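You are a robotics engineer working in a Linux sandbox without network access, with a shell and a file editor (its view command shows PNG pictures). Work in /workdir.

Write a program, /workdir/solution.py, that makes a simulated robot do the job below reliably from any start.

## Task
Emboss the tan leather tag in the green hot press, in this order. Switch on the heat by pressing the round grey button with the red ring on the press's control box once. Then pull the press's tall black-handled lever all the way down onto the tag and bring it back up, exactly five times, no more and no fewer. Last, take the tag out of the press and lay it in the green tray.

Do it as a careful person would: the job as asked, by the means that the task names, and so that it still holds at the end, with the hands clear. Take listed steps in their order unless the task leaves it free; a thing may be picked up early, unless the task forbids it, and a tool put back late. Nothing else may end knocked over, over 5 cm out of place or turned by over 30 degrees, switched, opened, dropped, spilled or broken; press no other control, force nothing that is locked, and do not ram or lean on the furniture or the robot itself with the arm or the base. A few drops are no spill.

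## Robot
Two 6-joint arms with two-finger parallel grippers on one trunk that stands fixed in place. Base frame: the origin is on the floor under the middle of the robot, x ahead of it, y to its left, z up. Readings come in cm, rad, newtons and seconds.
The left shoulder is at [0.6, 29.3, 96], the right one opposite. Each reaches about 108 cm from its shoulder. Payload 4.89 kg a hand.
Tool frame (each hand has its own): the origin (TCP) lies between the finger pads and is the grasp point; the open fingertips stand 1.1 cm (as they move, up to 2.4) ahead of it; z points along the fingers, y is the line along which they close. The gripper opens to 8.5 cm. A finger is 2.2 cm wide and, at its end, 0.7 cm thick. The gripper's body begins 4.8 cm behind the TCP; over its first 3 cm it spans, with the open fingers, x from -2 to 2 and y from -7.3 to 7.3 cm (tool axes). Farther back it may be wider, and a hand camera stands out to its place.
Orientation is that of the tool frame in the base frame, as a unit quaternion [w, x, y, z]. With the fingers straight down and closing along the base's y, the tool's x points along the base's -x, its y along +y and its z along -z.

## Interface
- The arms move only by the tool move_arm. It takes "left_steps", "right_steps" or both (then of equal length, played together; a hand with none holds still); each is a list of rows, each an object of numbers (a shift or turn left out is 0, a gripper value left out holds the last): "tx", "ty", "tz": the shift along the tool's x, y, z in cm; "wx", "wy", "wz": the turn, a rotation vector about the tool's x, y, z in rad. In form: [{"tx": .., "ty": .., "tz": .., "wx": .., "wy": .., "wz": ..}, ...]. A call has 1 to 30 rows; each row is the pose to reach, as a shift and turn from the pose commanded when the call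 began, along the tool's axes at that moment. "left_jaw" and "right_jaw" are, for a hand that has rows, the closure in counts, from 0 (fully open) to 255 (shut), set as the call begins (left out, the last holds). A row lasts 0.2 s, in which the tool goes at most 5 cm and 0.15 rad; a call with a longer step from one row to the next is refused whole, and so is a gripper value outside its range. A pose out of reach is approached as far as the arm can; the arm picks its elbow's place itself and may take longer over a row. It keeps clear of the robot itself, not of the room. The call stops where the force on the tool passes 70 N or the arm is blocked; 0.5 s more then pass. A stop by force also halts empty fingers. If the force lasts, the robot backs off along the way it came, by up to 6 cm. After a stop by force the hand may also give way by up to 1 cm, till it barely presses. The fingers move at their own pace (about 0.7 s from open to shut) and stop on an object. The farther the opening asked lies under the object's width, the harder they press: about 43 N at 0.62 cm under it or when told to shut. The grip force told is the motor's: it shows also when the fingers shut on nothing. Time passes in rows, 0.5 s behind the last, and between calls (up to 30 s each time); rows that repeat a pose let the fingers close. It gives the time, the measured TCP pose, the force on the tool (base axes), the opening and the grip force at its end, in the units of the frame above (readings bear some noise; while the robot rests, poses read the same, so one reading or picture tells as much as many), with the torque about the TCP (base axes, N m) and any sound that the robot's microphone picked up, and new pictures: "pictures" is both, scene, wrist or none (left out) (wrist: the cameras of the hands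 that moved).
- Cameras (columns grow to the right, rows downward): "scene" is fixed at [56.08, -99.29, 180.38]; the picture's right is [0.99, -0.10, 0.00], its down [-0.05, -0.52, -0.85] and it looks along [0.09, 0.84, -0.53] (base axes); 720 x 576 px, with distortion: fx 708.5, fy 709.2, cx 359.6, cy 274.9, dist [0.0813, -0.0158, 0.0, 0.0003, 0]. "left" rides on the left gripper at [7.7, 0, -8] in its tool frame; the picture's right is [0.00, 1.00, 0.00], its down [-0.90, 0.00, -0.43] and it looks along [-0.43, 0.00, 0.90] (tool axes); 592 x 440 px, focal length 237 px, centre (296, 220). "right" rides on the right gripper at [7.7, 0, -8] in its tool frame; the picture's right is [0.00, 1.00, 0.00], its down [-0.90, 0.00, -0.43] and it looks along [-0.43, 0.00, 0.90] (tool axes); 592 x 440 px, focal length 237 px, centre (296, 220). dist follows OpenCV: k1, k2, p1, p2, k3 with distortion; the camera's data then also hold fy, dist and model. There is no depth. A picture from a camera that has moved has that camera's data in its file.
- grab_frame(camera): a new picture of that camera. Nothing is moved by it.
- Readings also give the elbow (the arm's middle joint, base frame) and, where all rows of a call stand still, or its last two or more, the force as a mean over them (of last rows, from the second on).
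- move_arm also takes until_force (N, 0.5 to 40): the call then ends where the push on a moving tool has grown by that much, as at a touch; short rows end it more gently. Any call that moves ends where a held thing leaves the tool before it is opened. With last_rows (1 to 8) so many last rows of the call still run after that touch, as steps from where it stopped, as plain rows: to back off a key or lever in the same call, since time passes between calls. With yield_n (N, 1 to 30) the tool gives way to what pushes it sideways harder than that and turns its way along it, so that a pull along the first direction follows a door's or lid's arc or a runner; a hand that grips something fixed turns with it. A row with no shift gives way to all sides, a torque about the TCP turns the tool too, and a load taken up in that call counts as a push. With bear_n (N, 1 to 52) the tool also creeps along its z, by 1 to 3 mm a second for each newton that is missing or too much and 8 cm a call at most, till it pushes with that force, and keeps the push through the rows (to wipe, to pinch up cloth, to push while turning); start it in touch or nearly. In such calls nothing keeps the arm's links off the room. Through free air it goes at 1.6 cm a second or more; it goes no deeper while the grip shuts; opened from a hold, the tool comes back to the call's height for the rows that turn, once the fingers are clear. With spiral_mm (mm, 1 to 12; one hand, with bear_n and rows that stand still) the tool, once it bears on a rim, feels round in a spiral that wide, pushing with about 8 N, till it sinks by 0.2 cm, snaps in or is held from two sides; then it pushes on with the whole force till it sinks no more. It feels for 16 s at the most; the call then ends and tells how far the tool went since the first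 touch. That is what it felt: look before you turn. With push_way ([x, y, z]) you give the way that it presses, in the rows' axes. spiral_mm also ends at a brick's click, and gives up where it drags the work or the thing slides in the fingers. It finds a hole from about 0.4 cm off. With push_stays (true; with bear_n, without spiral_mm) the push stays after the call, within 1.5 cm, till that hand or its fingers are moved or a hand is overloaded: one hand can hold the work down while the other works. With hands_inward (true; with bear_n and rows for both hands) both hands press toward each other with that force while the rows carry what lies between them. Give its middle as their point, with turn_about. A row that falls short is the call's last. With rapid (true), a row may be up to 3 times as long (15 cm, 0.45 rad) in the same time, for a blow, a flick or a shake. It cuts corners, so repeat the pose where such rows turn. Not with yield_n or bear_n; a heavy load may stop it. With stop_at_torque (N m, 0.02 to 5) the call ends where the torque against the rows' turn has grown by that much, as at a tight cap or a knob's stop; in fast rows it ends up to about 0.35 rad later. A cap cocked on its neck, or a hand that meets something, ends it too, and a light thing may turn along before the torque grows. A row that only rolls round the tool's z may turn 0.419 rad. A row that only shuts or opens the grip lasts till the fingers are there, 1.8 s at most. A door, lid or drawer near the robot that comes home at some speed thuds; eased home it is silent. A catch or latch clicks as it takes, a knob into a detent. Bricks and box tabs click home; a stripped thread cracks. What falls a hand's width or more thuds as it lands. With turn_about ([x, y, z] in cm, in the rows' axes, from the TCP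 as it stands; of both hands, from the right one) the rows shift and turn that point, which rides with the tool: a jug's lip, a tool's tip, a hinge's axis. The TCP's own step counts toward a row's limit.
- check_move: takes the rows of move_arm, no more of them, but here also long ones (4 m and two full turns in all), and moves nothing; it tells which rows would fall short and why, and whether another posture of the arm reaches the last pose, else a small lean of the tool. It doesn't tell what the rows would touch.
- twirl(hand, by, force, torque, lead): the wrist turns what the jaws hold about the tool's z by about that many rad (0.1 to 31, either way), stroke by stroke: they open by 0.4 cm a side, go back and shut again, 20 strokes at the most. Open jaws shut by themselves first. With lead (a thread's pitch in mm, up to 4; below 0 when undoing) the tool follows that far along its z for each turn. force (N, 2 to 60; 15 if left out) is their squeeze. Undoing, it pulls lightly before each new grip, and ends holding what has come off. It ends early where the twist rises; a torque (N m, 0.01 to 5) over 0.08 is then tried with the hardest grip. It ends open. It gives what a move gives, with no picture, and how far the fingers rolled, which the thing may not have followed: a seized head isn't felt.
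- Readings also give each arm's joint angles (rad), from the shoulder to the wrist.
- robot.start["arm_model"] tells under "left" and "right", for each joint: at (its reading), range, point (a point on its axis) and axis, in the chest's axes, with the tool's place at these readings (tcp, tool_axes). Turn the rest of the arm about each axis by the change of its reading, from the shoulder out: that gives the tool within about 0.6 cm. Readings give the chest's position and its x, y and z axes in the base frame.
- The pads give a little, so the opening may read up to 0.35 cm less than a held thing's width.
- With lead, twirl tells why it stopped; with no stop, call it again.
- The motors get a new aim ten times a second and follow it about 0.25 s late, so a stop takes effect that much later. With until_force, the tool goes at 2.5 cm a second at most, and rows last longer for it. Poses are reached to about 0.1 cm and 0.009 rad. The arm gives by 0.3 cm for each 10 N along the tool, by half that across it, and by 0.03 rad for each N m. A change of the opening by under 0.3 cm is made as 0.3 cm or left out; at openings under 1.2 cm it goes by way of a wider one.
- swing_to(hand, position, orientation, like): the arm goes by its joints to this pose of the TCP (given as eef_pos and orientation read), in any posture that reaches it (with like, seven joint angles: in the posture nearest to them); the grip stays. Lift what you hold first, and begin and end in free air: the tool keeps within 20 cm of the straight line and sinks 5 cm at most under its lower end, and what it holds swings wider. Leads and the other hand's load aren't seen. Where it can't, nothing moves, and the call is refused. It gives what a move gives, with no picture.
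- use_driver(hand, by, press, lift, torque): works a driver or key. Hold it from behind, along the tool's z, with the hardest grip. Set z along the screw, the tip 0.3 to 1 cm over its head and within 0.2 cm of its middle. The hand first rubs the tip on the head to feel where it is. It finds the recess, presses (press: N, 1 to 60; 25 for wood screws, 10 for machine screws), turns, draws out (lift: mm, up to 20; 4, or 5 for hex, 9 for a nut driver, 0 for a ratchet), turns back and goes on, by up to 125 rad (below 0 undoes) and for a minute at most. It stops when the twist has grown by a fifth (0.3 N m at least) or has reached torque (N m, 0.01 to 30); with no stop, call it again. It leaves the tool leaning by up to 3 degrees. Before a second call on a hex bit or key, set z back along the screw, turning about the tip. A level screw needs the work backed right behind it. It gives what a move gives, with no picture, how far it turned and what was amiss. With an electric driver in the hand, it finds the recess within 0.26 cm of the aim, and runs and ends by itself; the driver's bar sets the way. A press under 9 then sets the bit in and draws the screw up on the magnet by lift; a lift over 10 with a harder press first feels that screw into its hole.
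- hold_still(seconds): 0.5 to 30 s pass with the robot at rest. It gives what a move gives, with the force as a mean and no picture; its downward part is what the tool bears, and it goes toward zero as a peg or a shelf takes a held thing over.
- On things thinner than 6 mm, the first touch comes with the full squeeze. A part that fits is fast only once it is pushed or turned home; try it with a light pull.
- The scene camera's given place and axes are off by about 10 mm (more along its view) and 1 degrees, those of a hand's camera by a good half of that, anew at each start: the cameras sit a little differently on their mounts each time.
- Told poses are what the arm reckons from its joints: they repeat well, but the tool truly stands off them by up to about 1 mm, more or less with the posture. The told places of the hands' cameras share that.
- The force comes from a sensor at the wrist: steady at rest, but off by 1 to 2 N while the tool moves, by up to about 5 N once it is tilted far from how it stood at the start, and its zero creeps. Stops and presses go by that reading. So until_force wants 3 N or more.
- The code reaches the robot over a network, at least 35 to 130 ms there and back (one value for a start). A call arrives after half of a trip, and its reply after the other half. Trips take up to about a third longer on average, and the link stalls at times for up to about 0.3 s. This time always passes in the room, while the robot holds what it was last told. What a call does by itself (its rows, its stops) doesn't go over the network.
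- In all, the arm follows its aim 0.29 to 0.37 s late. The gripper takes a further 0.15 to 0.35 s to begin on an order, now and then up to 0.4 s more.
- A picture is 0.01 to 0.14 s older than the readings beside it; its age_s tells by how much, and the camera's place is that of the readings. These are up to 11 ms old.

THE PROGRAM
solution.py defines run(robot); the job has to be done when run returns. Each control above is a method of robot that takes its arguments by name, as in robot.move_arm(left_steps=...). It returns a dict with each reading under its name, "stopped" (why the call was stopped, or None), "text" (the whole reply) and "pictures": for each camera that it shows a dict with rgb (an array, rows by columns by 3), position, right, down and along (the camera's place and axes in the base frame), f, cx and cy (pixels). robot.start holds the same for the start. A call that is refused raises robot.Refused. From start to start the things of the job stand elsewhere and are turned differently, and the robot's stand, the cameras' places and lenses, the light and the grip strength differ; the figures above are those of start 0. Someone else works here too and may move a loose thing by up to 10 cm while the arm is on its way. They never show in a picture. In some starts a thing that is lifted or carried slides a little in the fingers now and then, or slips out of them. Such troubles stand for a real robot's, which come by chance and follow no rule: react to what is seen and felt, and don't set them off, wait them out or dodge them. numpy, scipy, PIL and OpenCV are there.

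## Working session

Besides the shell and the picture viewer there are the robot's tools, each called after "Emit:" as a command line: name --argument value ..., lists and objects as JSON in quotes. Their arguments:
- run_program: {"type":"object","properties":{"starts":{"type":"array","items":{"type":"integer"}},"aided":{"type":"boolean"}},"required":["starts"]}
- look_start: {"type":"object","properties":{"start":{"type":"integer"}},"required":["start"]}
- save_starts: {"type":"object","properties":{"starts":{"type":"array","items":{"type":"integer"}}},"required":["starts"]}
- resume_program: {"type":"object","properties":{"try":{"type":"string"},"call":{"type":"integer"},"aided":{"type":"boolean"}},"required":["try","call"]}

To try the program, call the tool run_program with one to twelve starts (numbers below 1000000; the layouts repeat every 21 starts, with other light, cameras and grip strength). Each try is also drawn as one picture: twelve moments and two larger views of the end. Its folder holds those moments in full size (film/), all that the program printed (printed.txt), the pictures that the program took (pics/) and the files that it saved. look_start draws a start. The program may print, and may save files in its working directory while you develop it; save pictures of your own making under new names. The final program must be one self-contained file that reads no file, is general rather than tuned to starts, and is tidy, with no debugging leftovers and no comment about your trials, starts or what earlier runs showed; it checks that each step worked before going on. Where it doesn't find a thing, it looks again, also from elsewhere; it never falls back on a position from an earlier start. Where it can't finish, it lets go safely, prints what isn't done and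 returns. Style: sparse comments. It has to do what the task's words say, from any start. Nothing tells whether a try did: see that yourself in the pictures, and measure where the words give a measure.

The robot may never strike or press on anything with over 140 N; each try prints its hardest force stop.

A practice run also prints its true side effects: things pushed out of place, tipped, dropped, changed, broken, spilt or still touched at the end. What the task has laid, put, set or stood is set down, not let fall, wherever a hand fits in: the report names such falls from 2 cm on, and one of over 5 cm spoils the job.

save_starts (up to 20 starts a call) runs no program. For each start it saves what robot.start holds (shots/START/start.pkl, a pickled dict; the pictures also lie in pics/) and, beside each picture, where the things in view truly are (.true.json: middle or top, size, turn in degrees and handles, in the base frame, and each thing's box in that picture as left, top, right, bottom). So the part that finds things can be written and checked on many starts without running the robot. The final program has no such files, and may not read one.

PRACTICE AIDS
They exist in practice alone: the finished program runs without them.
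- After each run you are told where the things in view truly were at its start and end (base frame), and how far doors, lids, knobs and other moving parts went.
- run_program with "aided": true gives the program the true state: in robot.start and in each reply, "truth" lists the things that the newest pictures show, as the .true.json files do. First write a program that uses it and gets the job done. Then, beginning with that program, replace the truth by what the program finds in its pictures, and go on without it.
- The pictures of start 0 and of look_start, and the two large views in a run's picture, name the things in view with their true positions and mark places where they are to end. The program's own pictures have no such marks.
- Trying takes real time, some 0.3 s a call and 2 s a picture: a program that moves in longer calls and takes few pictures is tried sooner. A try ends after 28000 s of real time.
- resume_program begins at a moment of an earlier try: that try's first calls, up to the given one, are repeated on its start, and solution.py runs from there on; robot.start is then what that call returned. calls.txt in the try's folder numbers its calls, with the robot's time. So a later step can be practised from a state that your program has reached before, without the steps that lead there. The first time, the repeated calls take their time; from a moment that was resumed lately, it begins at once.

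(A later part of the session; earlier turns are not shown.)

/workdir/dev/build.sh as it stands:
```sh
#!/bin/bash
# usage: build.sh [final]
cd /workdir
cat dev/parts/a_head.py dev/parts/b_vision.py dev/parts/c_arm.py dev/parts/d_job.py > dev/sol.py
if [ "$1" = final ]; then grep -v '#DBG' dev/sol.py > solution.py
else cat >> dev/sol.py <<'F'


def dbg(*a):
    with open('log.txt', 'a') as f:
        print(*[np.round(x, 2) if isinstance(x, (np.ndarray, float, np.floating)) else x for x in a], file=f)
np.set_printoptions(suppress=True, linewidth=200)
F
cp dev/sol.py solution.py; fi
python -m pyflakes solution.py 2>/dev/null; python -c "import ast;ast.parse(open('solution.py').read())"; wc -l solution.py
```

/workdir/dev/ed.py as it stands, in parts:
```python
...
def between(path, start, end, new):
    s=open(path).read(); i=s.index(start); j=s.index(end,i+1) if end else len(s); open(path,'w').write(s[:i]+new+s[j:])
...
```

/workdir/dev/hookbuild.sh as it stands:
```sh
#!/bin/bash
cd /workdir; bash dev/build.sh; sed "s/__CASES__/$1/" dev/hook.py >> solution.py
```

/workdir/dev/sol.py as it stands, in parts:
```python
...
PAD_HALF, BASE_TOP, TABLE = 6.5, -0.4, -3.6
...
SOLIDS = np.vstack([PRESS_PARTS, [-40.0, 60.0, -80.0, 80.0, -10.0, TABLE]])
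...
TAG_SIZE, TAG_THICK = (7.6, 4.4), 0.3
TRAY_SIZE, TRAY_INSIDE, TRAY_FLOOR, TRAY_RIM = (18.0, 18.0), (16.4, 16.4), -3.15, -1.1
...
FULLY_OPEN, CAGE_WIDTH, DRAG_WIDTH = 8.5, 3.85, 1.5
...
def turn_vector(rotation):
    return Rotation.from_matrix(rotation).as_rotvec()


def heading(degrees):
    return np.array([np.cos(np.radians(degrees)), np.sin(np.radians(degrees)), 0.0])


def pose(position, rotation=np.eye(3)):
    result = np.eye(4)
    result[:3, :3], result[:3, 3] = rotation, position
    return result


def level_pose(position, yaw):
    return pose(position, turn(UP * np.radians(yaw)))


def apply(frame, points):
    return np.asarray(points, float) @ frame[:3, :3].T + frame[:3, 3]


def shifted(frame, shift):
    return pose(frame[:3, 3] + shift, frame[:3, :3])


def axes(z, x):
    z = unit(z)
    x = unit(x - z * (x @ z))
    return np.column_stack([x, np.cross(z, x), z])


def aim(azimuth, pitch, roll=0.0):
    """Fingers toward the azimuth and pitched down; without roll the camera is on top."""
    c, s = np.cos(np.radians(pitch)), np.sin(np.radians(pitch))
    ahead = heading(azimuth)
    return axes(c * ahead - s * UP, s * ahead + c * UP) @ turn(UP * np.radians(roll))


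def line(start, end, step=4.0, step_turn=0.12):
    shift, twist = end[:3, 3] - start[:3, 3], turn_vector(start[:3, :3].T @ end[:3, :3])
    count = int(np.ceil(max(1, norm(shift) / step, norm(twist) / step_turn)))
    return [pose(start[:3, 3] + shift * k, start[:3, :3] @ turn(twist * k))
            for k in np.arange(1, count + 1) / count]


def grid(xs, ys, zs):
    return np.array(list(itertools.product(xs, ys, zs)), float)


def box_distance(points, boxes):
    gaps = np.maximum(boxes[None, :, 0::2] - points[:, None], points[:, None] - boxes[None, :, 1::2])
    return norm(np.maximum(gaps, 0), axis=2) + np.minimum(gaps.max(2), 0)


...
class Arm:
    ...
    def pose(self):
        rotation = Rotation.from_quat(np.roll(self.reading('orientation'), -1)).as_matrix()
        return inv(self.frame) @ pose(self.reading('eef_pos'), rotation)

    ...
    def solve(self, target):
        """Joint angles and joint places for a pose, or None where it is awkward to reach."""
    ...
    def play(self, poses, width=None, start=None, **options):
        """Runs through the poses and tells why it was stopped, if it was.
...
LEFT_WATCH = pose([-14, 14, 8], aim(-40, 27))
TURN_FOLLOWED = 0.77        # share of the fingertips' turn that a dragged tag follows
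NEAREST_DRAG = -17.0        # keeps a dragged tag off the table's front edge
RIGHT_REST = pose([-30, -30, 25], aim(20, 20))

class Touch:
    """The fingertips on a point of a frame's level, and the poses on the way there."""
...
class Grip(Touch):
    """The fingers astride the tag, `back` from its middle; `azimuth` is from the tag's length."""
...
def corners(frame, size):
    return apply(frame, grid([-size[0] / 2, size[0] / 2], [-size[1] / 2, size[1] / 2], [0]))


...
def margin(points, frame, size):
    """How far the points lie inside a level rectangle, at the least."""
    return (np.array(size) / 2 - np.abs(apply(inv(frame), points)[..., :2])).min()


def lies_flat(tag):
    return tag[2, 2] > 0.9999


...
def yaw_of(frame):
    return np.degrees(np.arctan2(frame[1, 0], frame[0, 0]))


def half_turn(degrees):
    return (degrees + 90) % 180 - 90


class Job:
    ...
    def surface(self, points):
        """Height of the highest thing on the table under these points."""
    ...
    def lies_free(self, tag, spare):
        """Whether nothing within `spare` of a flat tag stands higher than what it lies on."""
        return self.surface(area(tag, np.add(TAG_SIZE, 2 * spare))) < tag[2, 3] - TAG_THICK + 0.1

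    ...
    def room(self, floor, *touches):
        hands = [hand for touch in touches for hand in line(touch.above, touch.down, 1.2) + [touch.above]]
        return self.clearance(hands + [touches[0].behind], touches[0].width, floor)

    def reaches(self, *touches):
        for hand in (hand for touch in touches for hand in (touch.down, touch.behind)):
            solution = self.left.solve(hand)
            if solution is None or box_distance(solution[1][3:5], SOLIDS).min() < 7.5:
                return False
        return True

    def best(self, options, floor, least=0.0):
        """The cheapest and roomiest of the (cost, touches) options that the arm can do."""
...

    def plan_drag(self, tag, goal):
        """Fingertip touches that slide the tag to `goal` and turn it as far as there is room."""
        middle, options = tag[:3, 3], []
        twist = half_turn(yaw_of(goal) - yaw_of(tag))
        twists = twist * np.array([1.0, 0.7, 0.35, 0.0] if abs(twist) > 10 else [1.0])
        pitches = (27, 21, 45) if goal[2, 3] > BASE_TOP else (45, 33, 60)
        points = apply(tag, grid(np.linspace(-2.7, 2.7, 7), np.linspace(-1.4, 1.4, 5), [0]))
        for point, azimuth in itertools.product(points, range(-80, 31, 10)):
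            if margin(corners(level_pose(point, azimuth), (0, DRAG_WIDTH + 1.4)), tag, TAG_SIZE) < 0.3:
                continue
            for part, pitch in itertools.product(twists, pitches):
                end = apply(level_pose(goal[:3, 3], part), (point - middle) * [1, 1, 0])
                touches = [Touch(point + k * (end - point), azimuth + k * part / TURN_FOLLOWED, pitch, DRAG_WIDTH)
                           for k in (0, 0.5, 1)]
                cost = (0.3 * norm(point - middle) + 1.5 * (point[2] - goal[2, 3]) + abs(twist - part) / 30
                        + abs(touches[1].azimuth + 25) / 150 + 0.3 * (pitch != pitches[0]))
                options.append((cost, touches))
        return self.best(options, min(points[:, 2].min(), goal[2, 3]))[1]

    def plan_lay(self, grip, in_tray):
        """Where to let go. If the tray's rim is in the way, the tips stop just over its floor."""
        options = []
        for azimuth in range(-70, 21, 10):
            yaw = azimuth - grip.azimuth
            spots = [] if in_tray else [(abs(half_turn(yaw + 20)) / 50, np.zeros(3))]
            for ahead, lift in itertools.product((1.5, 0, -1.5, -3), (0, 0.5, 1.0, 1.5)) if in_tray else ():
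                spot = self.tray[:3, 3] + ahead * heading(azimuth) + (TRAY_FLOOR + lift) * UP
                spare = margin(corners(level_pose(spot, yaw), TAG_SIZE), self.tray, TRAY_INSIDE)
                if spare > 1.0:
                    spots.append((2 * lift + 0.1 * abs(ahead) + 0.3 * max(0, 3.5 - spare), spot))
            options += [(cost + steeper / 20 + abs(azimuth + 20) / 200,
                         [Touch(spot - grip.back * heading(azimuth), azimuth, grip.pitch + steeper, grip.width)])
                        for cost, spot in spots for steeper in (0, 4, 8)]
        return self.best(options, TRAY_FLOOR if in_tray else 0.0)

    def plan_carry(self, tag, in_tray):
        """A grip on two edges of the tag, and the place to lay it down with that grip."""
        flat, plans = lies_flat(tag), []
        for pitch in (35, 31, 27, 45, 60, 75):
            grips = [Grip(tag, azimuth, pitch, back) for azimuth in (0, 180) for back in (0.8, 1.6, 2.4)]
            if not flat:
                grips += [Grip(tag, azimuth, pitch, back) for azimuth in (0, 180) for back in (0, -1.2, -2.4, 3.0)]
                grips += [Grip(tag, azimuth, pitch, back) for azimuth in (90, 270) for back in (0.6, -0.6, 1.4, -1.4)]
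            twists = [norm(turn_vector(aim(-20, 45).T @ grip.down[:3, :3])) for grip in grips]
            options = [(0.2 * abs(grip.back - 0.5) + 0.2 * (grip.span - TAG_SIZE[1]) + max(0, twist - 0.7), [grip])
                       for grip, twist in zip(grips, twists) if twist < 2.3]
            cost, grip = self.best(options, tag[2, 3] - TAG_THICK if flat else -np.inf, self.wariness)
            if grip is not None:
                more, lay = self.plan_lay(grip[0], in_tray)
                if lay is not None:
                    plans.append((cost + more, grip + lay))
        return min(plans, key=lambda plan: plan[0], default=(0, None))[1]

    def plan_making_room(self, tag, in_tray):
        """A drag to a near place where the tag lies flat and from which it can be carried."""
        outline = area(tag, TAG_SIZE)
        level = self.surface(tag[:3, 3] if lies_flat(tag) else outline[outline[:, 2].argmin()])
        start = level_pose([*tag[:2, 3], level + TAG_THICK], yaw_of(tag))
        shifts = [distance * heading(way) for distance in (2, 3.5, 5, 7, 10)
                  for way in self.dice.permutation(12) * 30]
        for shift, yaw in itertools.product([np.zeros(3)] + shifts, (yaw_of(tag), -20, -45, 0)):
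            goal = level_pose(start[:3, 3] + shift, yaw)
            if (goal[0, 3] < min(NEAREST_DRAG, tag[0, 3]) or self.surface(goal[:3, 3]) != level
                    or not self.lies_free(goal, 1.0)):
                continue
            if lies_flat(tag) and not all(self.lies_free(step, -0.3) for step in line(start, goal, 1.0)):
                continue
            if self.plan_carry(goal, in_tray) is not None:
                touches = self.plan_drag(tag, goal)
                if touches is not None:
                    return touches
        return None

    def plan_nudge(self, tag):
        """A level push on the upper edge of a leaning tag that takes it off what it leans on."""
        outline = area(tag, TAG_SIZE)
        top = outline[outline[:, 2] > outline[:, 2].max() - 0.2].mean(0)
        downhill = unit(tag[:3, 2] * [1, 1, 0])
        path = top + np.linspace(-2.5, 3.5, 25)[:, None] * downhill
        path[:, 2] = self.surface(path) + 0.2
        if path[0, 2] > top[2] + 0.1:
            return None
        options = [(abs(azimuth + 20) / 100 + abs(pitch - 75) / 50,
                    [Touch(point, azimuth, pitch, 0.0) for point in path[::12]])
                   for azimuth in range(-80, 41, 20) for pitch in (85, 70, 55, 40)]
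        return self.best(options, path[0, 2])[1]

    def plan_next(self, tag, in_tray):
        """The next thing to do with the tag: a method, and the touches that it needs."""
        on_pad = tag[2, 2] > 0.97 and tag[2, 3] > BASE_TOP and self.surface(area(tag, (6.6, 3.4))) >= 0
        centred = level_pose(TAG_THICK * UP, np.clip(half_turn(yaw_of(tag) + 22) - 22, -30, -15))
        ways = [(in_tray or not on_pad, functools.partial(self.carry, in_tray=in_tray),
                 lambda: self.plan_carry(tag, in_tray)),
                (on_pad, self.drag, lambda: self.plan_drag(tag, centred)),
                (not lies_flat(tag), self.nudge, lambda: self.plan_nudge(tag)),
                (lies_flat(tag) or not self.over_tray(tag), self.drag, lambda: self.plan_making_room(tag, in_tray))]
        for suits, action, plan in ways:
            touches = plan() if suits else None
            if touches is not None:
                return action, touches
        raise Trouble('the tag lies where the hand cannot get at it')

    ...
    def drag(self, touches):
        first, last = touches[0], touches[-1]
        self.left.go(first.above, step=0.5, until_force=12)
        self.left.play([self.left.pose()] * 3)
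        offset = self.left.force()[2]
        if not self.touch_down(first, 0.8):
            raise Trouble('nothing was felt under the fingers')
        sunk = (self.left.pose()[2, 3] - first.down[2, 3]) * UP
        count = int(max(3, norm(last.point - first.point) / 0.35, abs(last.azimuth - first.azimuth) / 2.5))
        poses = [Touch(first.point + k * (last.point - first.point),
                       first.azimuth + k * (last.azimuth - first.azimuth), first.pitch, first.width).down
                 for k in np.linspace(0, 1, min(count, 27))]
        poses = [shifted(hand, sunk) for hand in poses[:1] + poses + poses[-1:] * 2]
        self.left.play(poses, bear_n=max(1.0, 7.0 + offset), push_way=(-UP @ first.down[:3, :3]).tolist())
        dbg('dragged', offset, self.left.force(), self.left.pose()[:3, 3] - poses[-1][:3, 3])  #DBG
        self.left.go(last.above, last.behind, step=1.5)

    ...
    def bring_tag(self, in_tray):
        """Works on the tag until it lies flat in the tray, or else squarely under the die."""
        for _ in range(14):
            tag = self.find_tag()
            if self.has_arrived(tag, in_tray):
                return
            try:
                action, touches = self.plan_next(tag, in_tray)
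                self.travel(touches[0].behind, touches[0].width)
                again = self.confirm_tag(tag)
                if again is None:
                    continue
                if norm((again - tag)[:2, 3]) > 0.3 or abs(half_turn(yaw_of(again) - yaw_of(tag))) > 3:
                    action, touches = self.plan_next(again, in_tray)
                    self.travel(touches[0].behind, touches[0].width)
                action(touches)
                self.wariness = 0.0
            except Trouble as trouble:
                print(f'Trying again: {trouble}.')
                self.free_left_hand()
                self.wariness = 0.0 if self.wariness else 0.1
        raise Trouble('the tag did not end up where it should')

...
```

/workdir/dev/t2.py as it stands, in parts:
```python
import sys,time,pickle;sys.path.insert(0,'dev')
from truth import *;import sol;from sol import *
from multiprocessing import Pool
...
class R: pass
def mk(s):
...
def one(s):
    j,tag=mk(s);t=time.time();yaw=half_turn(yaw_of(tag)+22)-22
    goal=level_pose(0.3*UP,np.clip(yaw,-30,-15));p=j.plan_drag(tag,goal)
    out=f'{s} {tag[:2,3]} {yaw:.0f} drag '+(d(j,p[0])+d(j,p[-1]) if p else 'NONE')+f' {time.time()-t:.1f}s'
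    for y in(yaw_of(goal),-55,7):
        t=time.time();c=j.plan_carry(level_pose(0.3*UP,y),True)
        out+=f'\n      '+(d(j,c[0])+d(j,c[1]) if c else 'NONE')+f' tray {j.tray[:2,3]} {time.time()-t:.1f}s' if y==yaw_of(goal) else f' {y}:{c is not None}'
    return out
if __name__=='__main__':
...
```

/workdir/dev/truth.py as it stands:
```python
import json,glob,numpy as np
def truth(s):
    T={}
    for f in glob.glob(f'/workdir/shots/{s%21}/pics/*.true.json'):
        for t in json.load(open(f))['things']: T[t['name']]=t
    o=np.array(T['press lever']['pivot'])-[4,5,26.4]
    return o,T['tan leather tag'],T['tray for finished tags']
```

```bash
cd /workdir && for s in 44 57 59 62 66 67 64; do echo "== $s"; sed -n '/^DROP/,$p' runs/013_start$s/log.txt | grep -v '^  tray' | grep -v 'plan time 0' | grep -v '^dragged\|^confirm' | cut -c1-120 | head -30; done
```

```text
== 44
DROP base 2.4 [-0.18 12.97  1.18]
tag [ 0.42 14.56 -3.3 ] 19.42 1.0 0.0
inspect [ 0.37 14.59 -3.5 ] 18.78 [-0.01  0.01  1.  ] 0.05
plan drag [ 0.37 14.59 -3.3 ] -10.0 45 -> [ 1.37 16.32 -3.3 ] -60.37
tag [ 0.24 14.65 -3.3 ] 18.77 0.96 0.02
touch True [-0.03 -0.02  0.17] [ 0.37 14.59 -3.3 ] -10.0 45
tag [ 1.11 16.18 -3.3 ] 3.82 0.99 0.01
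plan drag [ 1.11 16.18 -3.3 ] -10.0 45 -> [ 1.11 16.18 -3.3 ] -40.93
tag [ 0.98 16.18 -3.3 ] 3.52 0.96 0.02
touch True [ 0.02 -0.04  0.17] [ 1.11 16.18 -3.3 ] -10.0 45
tag [ 1.06 16.27 -3.3 ] 2.1 0.97 0.02
plan drag [ 1.06 16.27 -3.3 ] -10.0 45 -> [ 1.06 16.27 -3.3 ] -38.7
tag [ 1.04 16.32 -3.3 ] 2.39 0.96 0.02
touch True [0.   0.05 0.15] [ 1.06 16.27 -3.3 ] -10.0 45
tag [ 1.01 16.34 -3.3 ] 0.0 0.97 0.01
plan drag [ 1.01 16.34 -3.3 ] -10.0 45 -> [ 1.01 16.34 -3.3 ] -35.97
tag [ 0.93 16.34 -3.3 ] 1.14 0.96 0.03
touch True [ 0.03 -0.04  0.15] [ 1.01 16.34 -3.3 ] -10.0 45
tag [ 0.92 16.35 -3.3 ] 0.0 0.97 0.02
plan carry [ 0.12 16.35 -3.6 ] 0 45 -> [-0.97 37.7  -3.15] -20
tag [ 0.79 16.42 -3.3 ] 0.0 1.0 0.0
touch True [0.01 0.02 0.14] [ 0.12 16.35 -3.6 ] 0 45
grip 4.41 20.9
touch True [-0.02 -0.07  0.25] [-0.97 37.7  -3.15] -20 45
tag [-0.28 37.51 -2.85] -19.85 1.0 0.0
== 57
DROP base 2.06 [-1.06 12.61  1.13]
tag [-1.1  10.94 -3.3 ] -29.35 1.0 0.09
inspect [-1.82 13.15 -1.66] -17.5 [0.02 0.52 0.85] 0.12
plan nudge [ 0.55  7.95 -0.2 ] -20 40 -> [ 0.83 13.94 -0.2 ] -20
touch False [-0.    0.06  0.07] [ 0.55  7.95 -0.2 ] -20 40
tag [-2.07 13.21 -3.3 ] -18.74 0.57 0.19
inspect [-2.25 13.81 -1.81] -19.4 [0.22 0.63 0.75] 0.09
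plan time 2.71
plan drag [-2.25 13.81 -1.81] -30.0 45 -> [-9.25 13.81 -3.3 ] -4.8
touch False [-0.    0.05 -0.83] [-2.25 13.81 -1.81] -30.0 45
tag [-3.34 14.41 -3.3 ] -22.25 0.79 0.1
inspect [-3.23 14.35 -3.34] -23.32 [-0.03 -0.07  1.  ] 0.06
plan time 3.75
plan drag [-3.23 14.35 -3.3 ] -10.0 45 -> [-13.23  14.35  -3.3 ] -10.0
tag [-3.31 14.44 -3.3 ] -24.47 0.92 0.05
touch True [-0.02 -0.    0.1 ] [-3.23 14.35 -3.3 ] -10.0 45
tag [-13.14  14.41  -3.3 ] -22.76 0.96 0.03
plan time 3.06
plan carry [-13.87  14.72  -3.6 ] 180 35 -> [-2.04 26.08 -3.15] -20
tag [-13.14  14.42  -3.3 ] -22.47 1.0 0.0
touch True [-0.01 -0.06  0.11] [-13.87  14.72  -3.6 ] 180 35
grip 4.41 18.9
touch True [-0.07  0.02  0.19] [-2.04 26.08 -3.15] -20 35
tag [-1.38 25.85 -2.85] -19.13 1.0 0.0
== 59
DROP base 1.07 [-5.79 11.61  1.18]
tag [-3.55  8.92 -2.85] -4.4 1.0 0.05
inspect [-5.84 12.04 -0.64] -11.28 [-0.    0.21  0.98] 0.14
plan nudge [-3.8   7.22 -0.2 ] -60 55 -> [-3.95 13.21 -0.2 ] -60
touch False [0.03 0.   0.06] [-3.8   7.22 -0.2 ] -60 55
tag [-6.08 11.59 -3.3 ] -5.25 1.0 0.0
inspect [-5.74 12.41 -0.51] -5.48 [-0.    0.11  0.99] 0.07
tag [-3.89 11.18 -3.3 ] -6.02 1.0 0.0
inspect [-5.74 12.39 -0.63] -5.32 [-0.03  0.11  0.99] 0.1
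plan drag [-5.67 13.09 -0.71] -40.0 45 -> [-10.    15.59  -0.8 ] -40.0
touch True [-0.07  0.05  0.31] [-5.67 13.09 -0.71] -40.0 45
tag [-8.11 13.41 -3.3 ] 12.45 0.98 0.01
inspect [-8.22 13.83 -2.12] 7.9 [ 0.25 -0.15  0.96] 0.07
plan nudge [-14.01  16.44  -0.9 ] -20 70 -> [-8.89 13.31 -0.9 ] -20
touch False [-0.05 -0.02  0.05] [-14.01  16.44  -0.9 ] -20 70
tag [-7.98 13.55 -3.3 ] 9.01 0.96 0.02
inspect [-7.86 13.53 -3.32] 8.25 [ 0.02 -0.03  1.  ] 0.07
plan drag [-7.86 13.53 -3.3 ] -20.0 60 -> [-4.83 15.28 -3.3 ] -56.69
tag [-8.   13.56 -3.3 ] 8.54 0.92 0.05
touch True [0.05 0.04 0.04] [-7.86 13.53 -3.3 ] -20.0 60
tag [-5.34 15.16 -3.3 ] -12.48 0.91 0.06
inspect [-5.19 15.2  -3.31] -12.21 [ 0.02 -0.02  1.  ] 0.07
plan carry [-5.97 15.37 -3.6 ] 0 60 -> [-15.34  27.43  -3.15] -20
tag [-5.32 15.18 -3.3 ] -12.37 0.99 0.0
touch True [ 0.01 -0.05  0.07] [-5.97 15.37 -3.6 ] 0 60
grip 4.4 19.2
touch True [ 0.02 -0.01  0.2 ] [-15.34  27.43  -3.15] -20 60
tag [-14.71  27.22  -2.85] -20.06 1.0 0.0
== 62
DROP base 0.9 [ 0.31 11.42  1.09]
tag [ 0.67 11.16 -3.3 ] -2.49 1.0 0.02
inspect [ 0.12 12.94 -2.15] 0.72 [-0.01  0.55  0.83] 0.08
tag [ 0.64 12.29 -3.3 ] -1.06 1.0 0.01
inspect [ 0.11 12.97 -2.13] 0.1 [-0.02  0.56  0.83] 0.06
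tag [ 0.64 12.16 -3.3 ] -1.07 1.0 0.0
inspect [ 0.12 13.   -2.14] 0.1 [-0.01  0.56  0.83] 0.06
tag [ 0.64 12.22 -3.3 ] -1.58 1.0 0.01
inspect [ 0.08 13.   -2.05] -0.01 [-0.01  0.56  0.83] 0.06
tag [ 0.66 12.18 -3.3 ] -2.33 1.0 0.01
inspect [ 0.07 12.99 -2.02] 0.2 [-0.01  0.56  0.83] 0.06
tag [ 0.67 12.18 -3.3 ] -2.35 1.0 0.01
inspect [ 0.06 13.   -2.04] 0.16 [-0.01  0.56  0.83] 0.06
tag [ 0.65 12.18 -3.3 ] -1.1 1.0 0.01
inspect [ 0.09 12.98 -2.11] 0.18 [-0.01  0.55  0.83] 0.06
tag [ 0.65 12.2  -3.3 ] -1.93 1.0 0.01
inspect [ 0.08 12.99 -2.07] 0.09 [-0.01  0.56  0.83] 0.06
tag [ 0.65 12.17 -3.3 ] -1.03 1.0 0.01
inspect [ 0.08 12.99 -2.01] 0.1 [-0.    0.56  0.83] 0.06
tag [ 0.64 12.19 -3.3 ] -1.02 1.0 0.01
inspect [ 0.07 12.99 -2.04] 0.13 [-0.    0.56  0.83] 0.06
plan time 1.46
plan drag [ 0.07 12.99 -2.04] -60.0 45 -> [-1.68 16.02 -0.8 ] -60.0
touch False [-0.07  0.01 -0.75] [ 0.07 12.99 -2.04] -60.0 45
tag [-0.21 12.92 -3.3 ] 0.0 0.82 0.07
inspect [-0.18 13.2  -2.92] 0.31 [0.02 0.14 0.99] 0.08
plan time 1.44
plan drag [-0.17 12.51 -2.82] -60.0 45 -> [-0.17 16.01 -0.8 ] -60.0
touch True [-0.01 -0.02  1.2 ] [-0.17 12.51 -2.82] -60.0 45
tag [-0.25 13.22 -3.3 ] 0.0 1.0 0.0
== 66
DROP base 2.03 [ 4.15 12.61  1.06]
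tag [ 4.22 14.26 -3.3 ] 17.53 0.86 0.04
inspect [ 4.31 14.31 -3.28] 16.01 [-0.    0.03  1.  ] 0.06
plan time 1.7
plan drag [ 4.31 14.31 -3.3 ] -10.0 45 -> [ 3.31 16.05 -3.3 ] -56.76
tag [ 4.23 14.33 -3.3 ] 15.91 0.94 0.03
touch True [ 0.06 -0.01 -0.17] [ 4.31 14.31 -3.3 ] -10.0 45
tag [-4.   16.61 -3.3 ] 13.05 0.93 0.0
plan time 1.3
plan drag [-4.   16.61 -3.3 ] 0.0 45 -> [-4.   16.61 -3.3 ] -42.92
tag [-4.02 16.59 -3.3 ] 12.75 0.94 0.03
touch True [-0.02 -0.14  0.15] [-4.   16.61 -3.3 ] 0.0 45
tag [-3.96 16.58 -3.3 ] 11.93 0.96 0.03
plan time 1.35
plan drag [-3.96 16.58 -3.3 ] 0.0 45 -> [-3.96 16.58 -3.3 ] -41.47
tag [-3.97 16.57 -3.3 ] 10.82 0.95 0.03
touch True [0.02 0.01 0.16] [-3.96 16.58 -3.3 ] 0.0 45
tag [-3.98 16.54 -3.3 ] 9.33 0.95 0.03
plan carry [-6.35 16.15 -3.6 ] 0 60 -> [ 4.58 32.91 -3.15] -20
tag [-4.12 16.52 -3.3 ] 8.94 0.99 0.0
touch True [ 0.08 -0.02  0.13] [-6.35 16.15 -3.6 ] 0 60
grip 4.4 21.2
touch True [ 0.02 -0.01  0.28] [ 4.58 32.91 -3.15] -20 60
tag [ 6.71 32.19 -2.85] -20.9 0.98 0.0
== 67
DROP base 0.35 [-4.86 10.9   1.16]
tag [-5.13 15.02 -3.3 ] 19.28 1.0 0.0
plan drag [-5.13 15.02 -3.3 ] 0.0 45 -> [-6.86 14.02 -3.3 ] -25.04
tag [-5.1  14.94 -3.3 ] 19.5 0.96 0.03
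touch True [ 0.08 -0.14  0.02] [-5.13 15.02 -3.3 ] 0.0 45
tag [-6.78 14.23 -3.3 ] 6.15 0.98 0.02
plan drag [-6.78 14.23 -3.3 ] -10.0 45 -> [-6.78 14.23 -3.3 ] -17.99
tag [-6.76 14.2  -3.3 ] 6.26 0.96 0.03
touch True [-0.06  0.    0.04] [-6.78 14.23 -3.3 ] -10.0 45
tag [-6.74 14.24 -3.3 ] 5.74 0.97 0.02
plan carry [-9.13 14.   -3.6 ] 0 27 -> [-14.27  29.38  -3.15] -10
tag [-6.74 14.24 -3.3 ] 5.9 1.0 0.0
touch True [-0.02  0.02  1.52] [-9.13 14.   -3.6 ] 0 27
grip 3.89 0.1
tag [-6.75 14.24 -3.3 ] 5.87 1.0 0.0
plan drag [-6.75 14.24 -3.3 ] -10.0 45 -> [-8.75 14.24 -3.3 ] -10.0
tag [-6.74 14.26 -3.3 ] 5.96 0.96 0.03
touch True [ 0.09 -0.03  0.04] [-6.75 14.24 -3.3 ] -10.0 45
tag [-8.8  14.32 -3.3 ] 6.64 0.97 0.03
plan carry [-11.18  14.05  -3.6 ] 0 45 -> [-15.66  30.09  -3.15] -20
tag [-8.82 14.36 -3.3 ] 5.94 1.0 0.0
touch True [-0.05  0.01 -0.  ] [-11.18  14.05  -3.6 ] 0 45
grip 4.39 18.7
touch True [ 0.1  -0.04  0.13] [-15.66  30.09  -3.15] -20 45
tag [-13.34  29.25  -2.85] -20.78 1.0 0.0
== 64
DROP rim -0.32 [-5.13 22.02  1.16]
tag [-4.82 24.87 -2.85] -14.41 1.0 0.0
inspect [-4.61 24.72 -3.33] -14.43 [-0.03 -0.15  0.99] 0.03
```

```bash
cd /workdir && cat > dev/t4.py <<'E'
import sys;sys.path.insert(0,'dev')
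from t2 import *
j,_=mk(20)
tag=pose([0.1,13,-2.05],axes(np.array([0,.56,.83]),np.array([1.,0,0])))
for az in (90,270):
  for p in (35,45,60,75,90):
    for b in (0.6,-0.6,1.4):
        g=Grip(tag,az,p,b)
        s=j.left.solve(g.down)
        print(az,p,b,g.point,g.down[:3,2],'twist %.2f'%norm(turn_vector(aim(-20,45).T@g.down[:3,:3])),'room %.2f'%j.room(-9,g),j.reaches(g),None if s is None else (s[0],box_distance(s[1][3:5],SOLIDS).min()))
E
python dev/t4.py
```

```text
90 35 0.6 [ 0.1  12.17 -2.21] [ 0.    0.36 -0.93] twist 1.95 room -7.90 False None
90 35 -0.6 [ 0.1  13.16 -2.88] [ 0.    0.36 -0.93] twist 1.95 room -7.90 False None
90 35 1.4 [ 0.1  11.5  -1.76] [ 0.    0.36 -0.93] twist 1.95 room -7.90 False None
90 45 0.6 [ 0.1  12.17 -2.21] [ 0.    0.19 -0.98] twist 1.98 room -4.74 False None
90 45 -0.6 [ 0.1  13.16 -2.88] [ 0.    0.19 -0.98] twist 1.98 room -3.74 False None
90 45 1.4 [ 0.1  11.5  -1.76] [ 0.    0.19 -0.98] twist 1.98 room -5.01 False None
90 60 0.6 [ 0.1  12.17 -2.21] [ 0.   -0.07 -1.  ] twist 2.04 room -0.27 False None
90 60 -0.6 [ 0.1  13.16 -2.88] [ 0.   -0.07 -1.  ] twist 2.04 room -0.63 False None
90 60 1.4 [ 0.1  11.5  -1.76] [ 0.   -0.07 -1.  ] twist 2.04 room 0.39 False None
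90 75 0.6 [ 0.1  12.17 -2.21] [ 0.   -0.33 -0.95] twist 2.13 room -0.52 False None
90 75 -0.6 [ 0.1  13.16 -2.88] [ 0.   -0.33 -0.95] twist 2.13 room -0.63 False None
90 75 1.4 [ 0.1  11.5  -1.76] [ 0.   -0.33 -0.95] twist 2.13 room 0.12 False None
90 90 0.6 [ 0.1  12.17 -2.21] [ 0.   -0.56 -0.83] twist 2.22 room -0.88 False None
90 90 -0.6 [ 0.1  13.16 -2.88] [ 0.   -0.56 -0.83] twist 2.22 room -0.78 False None
90 90 1.4 [ 0.1  11.5  -1.76] [ 0.   -0.56 -0.83] twist 2.22 room -0.29 False None
270 35 0.6 [ 0.1  13.16 -2.88] [-0.   -1.   -0.02] twist 1.42 room -4.71 False None
270 35 -0.6 [ 0.1  12.17 -2.21] [-0.   -1.   -0.02] twist 1.42 room -3.99 False None
270 35 1.4 [ 0.1  13.82 -3.33] [-0.   -1.   -0.02] twist 1.42 room -4.07 False None
270 45 0.6 [ 0.1  13.16 -2.88] [-0.   -0.98 -0.19] twist 1.34 room -2.21 False None
270 45 -0.6 [ 0.1  12.17 -2.21] [-0.   -0.98 -0.19] twist 1.34 room -1.54 False None
270 45 1.4 [ 0.1  13.82 -3.33] [-0.   -0.98 -0.19] twist 1.34 room -2.66 False None
270 60 0.6 [ 0.1  13.16 -2.88] [-0.   -0.9  -0.44] twist 1.26 room -1.05 False None
270 60 -0.6 [ 0.1  12.17 -2.21] [-0.   -0.9  -0.44] twist 1.26 room -0.33 False None
270 60 1.4 [ 0.1  13.82 -3.33] [-0.   -0.9  -0.44] twist 1.26 room -0.97 False None
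270 75 0.6 [ 0.1  13.16 -2.88] [-0.   -0.75 -0.66] twist 1.22 room -0.51 False None
270 75 -0.6 [ 0.1  12.17 -2.21] [-0.   -0.75 -0.66] twist 1.22 room 0.22 False None
270 75 1.4 [ 0.1  13.82 -3.33] [-0.   -0.75 -0.66] twist 1.22 room -0.76 False None
270 90 0.6 [ 0.1  13.16 -2.88] [-0.   -0.56 -0.83] twist 1.23 room -0.14 False None
270 90 -0.6 [ 0.1  12.17 -2.21] [-0.   -0.56 -0.83] twist 1.23 room -0.17 False None
270 90 1.4 [ 0.1  13.82 -3.33] [-0.   -0.56 -0.83] twist 1.23 room -0.72 False None
```

```bash
cd /workdir && python - <<'E'
import sys;sys.path.insert(0,'dev');from ed import *
between(D,'    def plan_drag(self','    def plan_lay','''    def plan_drag(self, tag, goal, detour=0.0):
        """Fingertip touches that slide the tag to `goal` and turn it as far as there is room.

        The tag turns only while it slides, so its way may bend toward the robot by `detour`.
        """
        middle, options = tag[:3, 3], []
        twist = half_turn(yaw_of(goal) - yaw_of(tag))
        twists = twist * np.array([1.0, 0.7, 0.35, 0.0] if abs(twist) > 10 else [1.0])
        bend = np.clip((abs(twist) / TURN_PER_CM - norm((goal - tag)[:2, 3])) / 2, 0, detour) * heading(180)
        pitches = (27, 21, 45) if goal[2, 3] > BASE_TOP else (45, 33, 60)
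        points = apply(tag, grid(np.linspace(-2.7, 2.7, 7), np.linspace(-1.4, 1.4, 5), [0]))
        for point, azimuth in itertools.product(points, range(-80, 31, 10)):
            if margin(corners(level_pose(point, azimuth), (0, DRAG_WIDTH + 1.4)), tag, TAG_SIZE) < 0.3:
                continue
            for part, pitch in itertools.product(twists, pitches):
                end = apply(level_pose(goal[:3, 3], part), (point - middle) * [1, 1, 0])
                touches = [Touch(spot, azimuth + k * part / TURN_FOLLOWED, pitch, DRAG_WIDTH)
                           for spot, k in ((point, 0), ((point + end) / 2 + bend, 0.5), (end, 1))]
                cost = (0.3 * norm(point - middle) + 1.5 * (point[2] - goal[2, 3]) + abs(twist - part) / 30
                        + abs(touches[1].azimuth + 25) / 150 + 0.3 * (pitch != pitches[0]))
                options.append((cost, touches))
        return self.best(options, min(points[:, 2].min(), goal[2, 3]))[1]

''')
between(D,'    def plan_making_room(self','    def plan_nudge','''    def plan_making_room(self, tag, in_tray):
        """A drag to a near place where the tag lies flat and from which it can be carried."""
        ways, yaws = self.dice.permutation(12) * 30, (yaw_of(tag), -20, -45, 0)
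        for distance, way, yaw in itertools.product((2, 3.5, 5, 7, 10, 13, 16), ways, yaws):
            place = tag[:3, 3] + distance * heading(way)
            level = self.surface(place)
            goal = level_pose([*place[:2], level + TAG_THICK], yaw)
            if (place[0] < NEAREST_DRAG or level == TRAY_RIM or level > tag[2, 3] + 0.5
                    or abs(half_turn(yaw - yaw_of(tag))) > TURN_PER_CM * distance or not self.lies_free(goal, 1.0)):
                continue
            if lies_flat(tag) and (abs(goal[2, 3] - tag[2, 3]) > 0.1
                                   or not all(self.lies_free(step, -0.3) for step in line(tag, goal, 1.0))):
                continue
            if self.plan_carry(goal, in_tray) is not None:
                touches = self.plan_drag(tag, goal)
                if touches is not None:
                    return touches
        return None

''')
sub(D,'lambda: self.plan_drag(tag, centred))','lambda: self.plan_drag(tag, centred, detour=2.5))')
sub(D,'''TURN_FOLLOWED = 0.77        # share of the fingertips' turn that a dragged tag follows
''','''TURN_FOLLOWED = 0.77        # share of the fingertips' turn that a dragged tag follows
TURN_PER_CM = 9.0           # degrees that it follows for each cm that it slides
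''')
between(D,'''        count = int(max(3, norm(last.point''','''        self.left.play(poses, bear_n''','''        poses = [first.down] * 2
        for a, b in zip(touches, touches[1:]):
            count = int(np.clip(max(norm(b.point - a.point) / 0.35, abs(b.azimuth - a.azimuth) / 2.5), 2, 13))
            poses += [Touch(a.point + k * (b.point - a.point), a.azimuth + k * (b.azimuth - a.azimuth),
                            a.pitch, a.width).down for k in np.arange(1, count + 1) / count]
        poses = [shifted(hand, sunk) for hand in poses + [last.down] * 2]
''')
sub(D,"tag[2, 3] - TAG_THICK if flat else -np.inf, self.wariness)","*bounds)")
sub(D,'''        flat, plans = lies_flat(tag), []
''','''        flat, plans = lies_flat(tag), []
        floor, least = (tag[2, 3] - TAG_THICK, self.wariness + 0.2) if flat else (-np.inf, self.wariness)
''')
sub(D,"*bounds)","floor, least)")
sub(D,"0.0 if self.wariness else 0.1","0.0 if self.wariness else 0.2")
E
bash dev/hookbuild.sh "[('rim',-1.5,1.2),('rim',-0.5,1.2),('base',0.3,2.5)]"; sed -i 's/p=j.plan_drag(tag,goal)/p=j.plan_drag(tag,goal,2.5)/' dev/t2.py; python dev/t2.py | grep -c NONE;  python dev/t3.py | head -1
```

```text
1094 solution.py
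0
Counter({('rim out ', 'carry'): 22, ('rim out ', 'nudge'): 14, ('rim in  ', 'nudge'): 11, ('base    ', 'carry'): 11, ('base    ', 'drag'): 9, ('base    ', 'nudge'): 9, ('rim in  ', 'carry'): 8, ('rim in  ', 'NONE'): 3, ('rim out ', 'drag'): 2})
```

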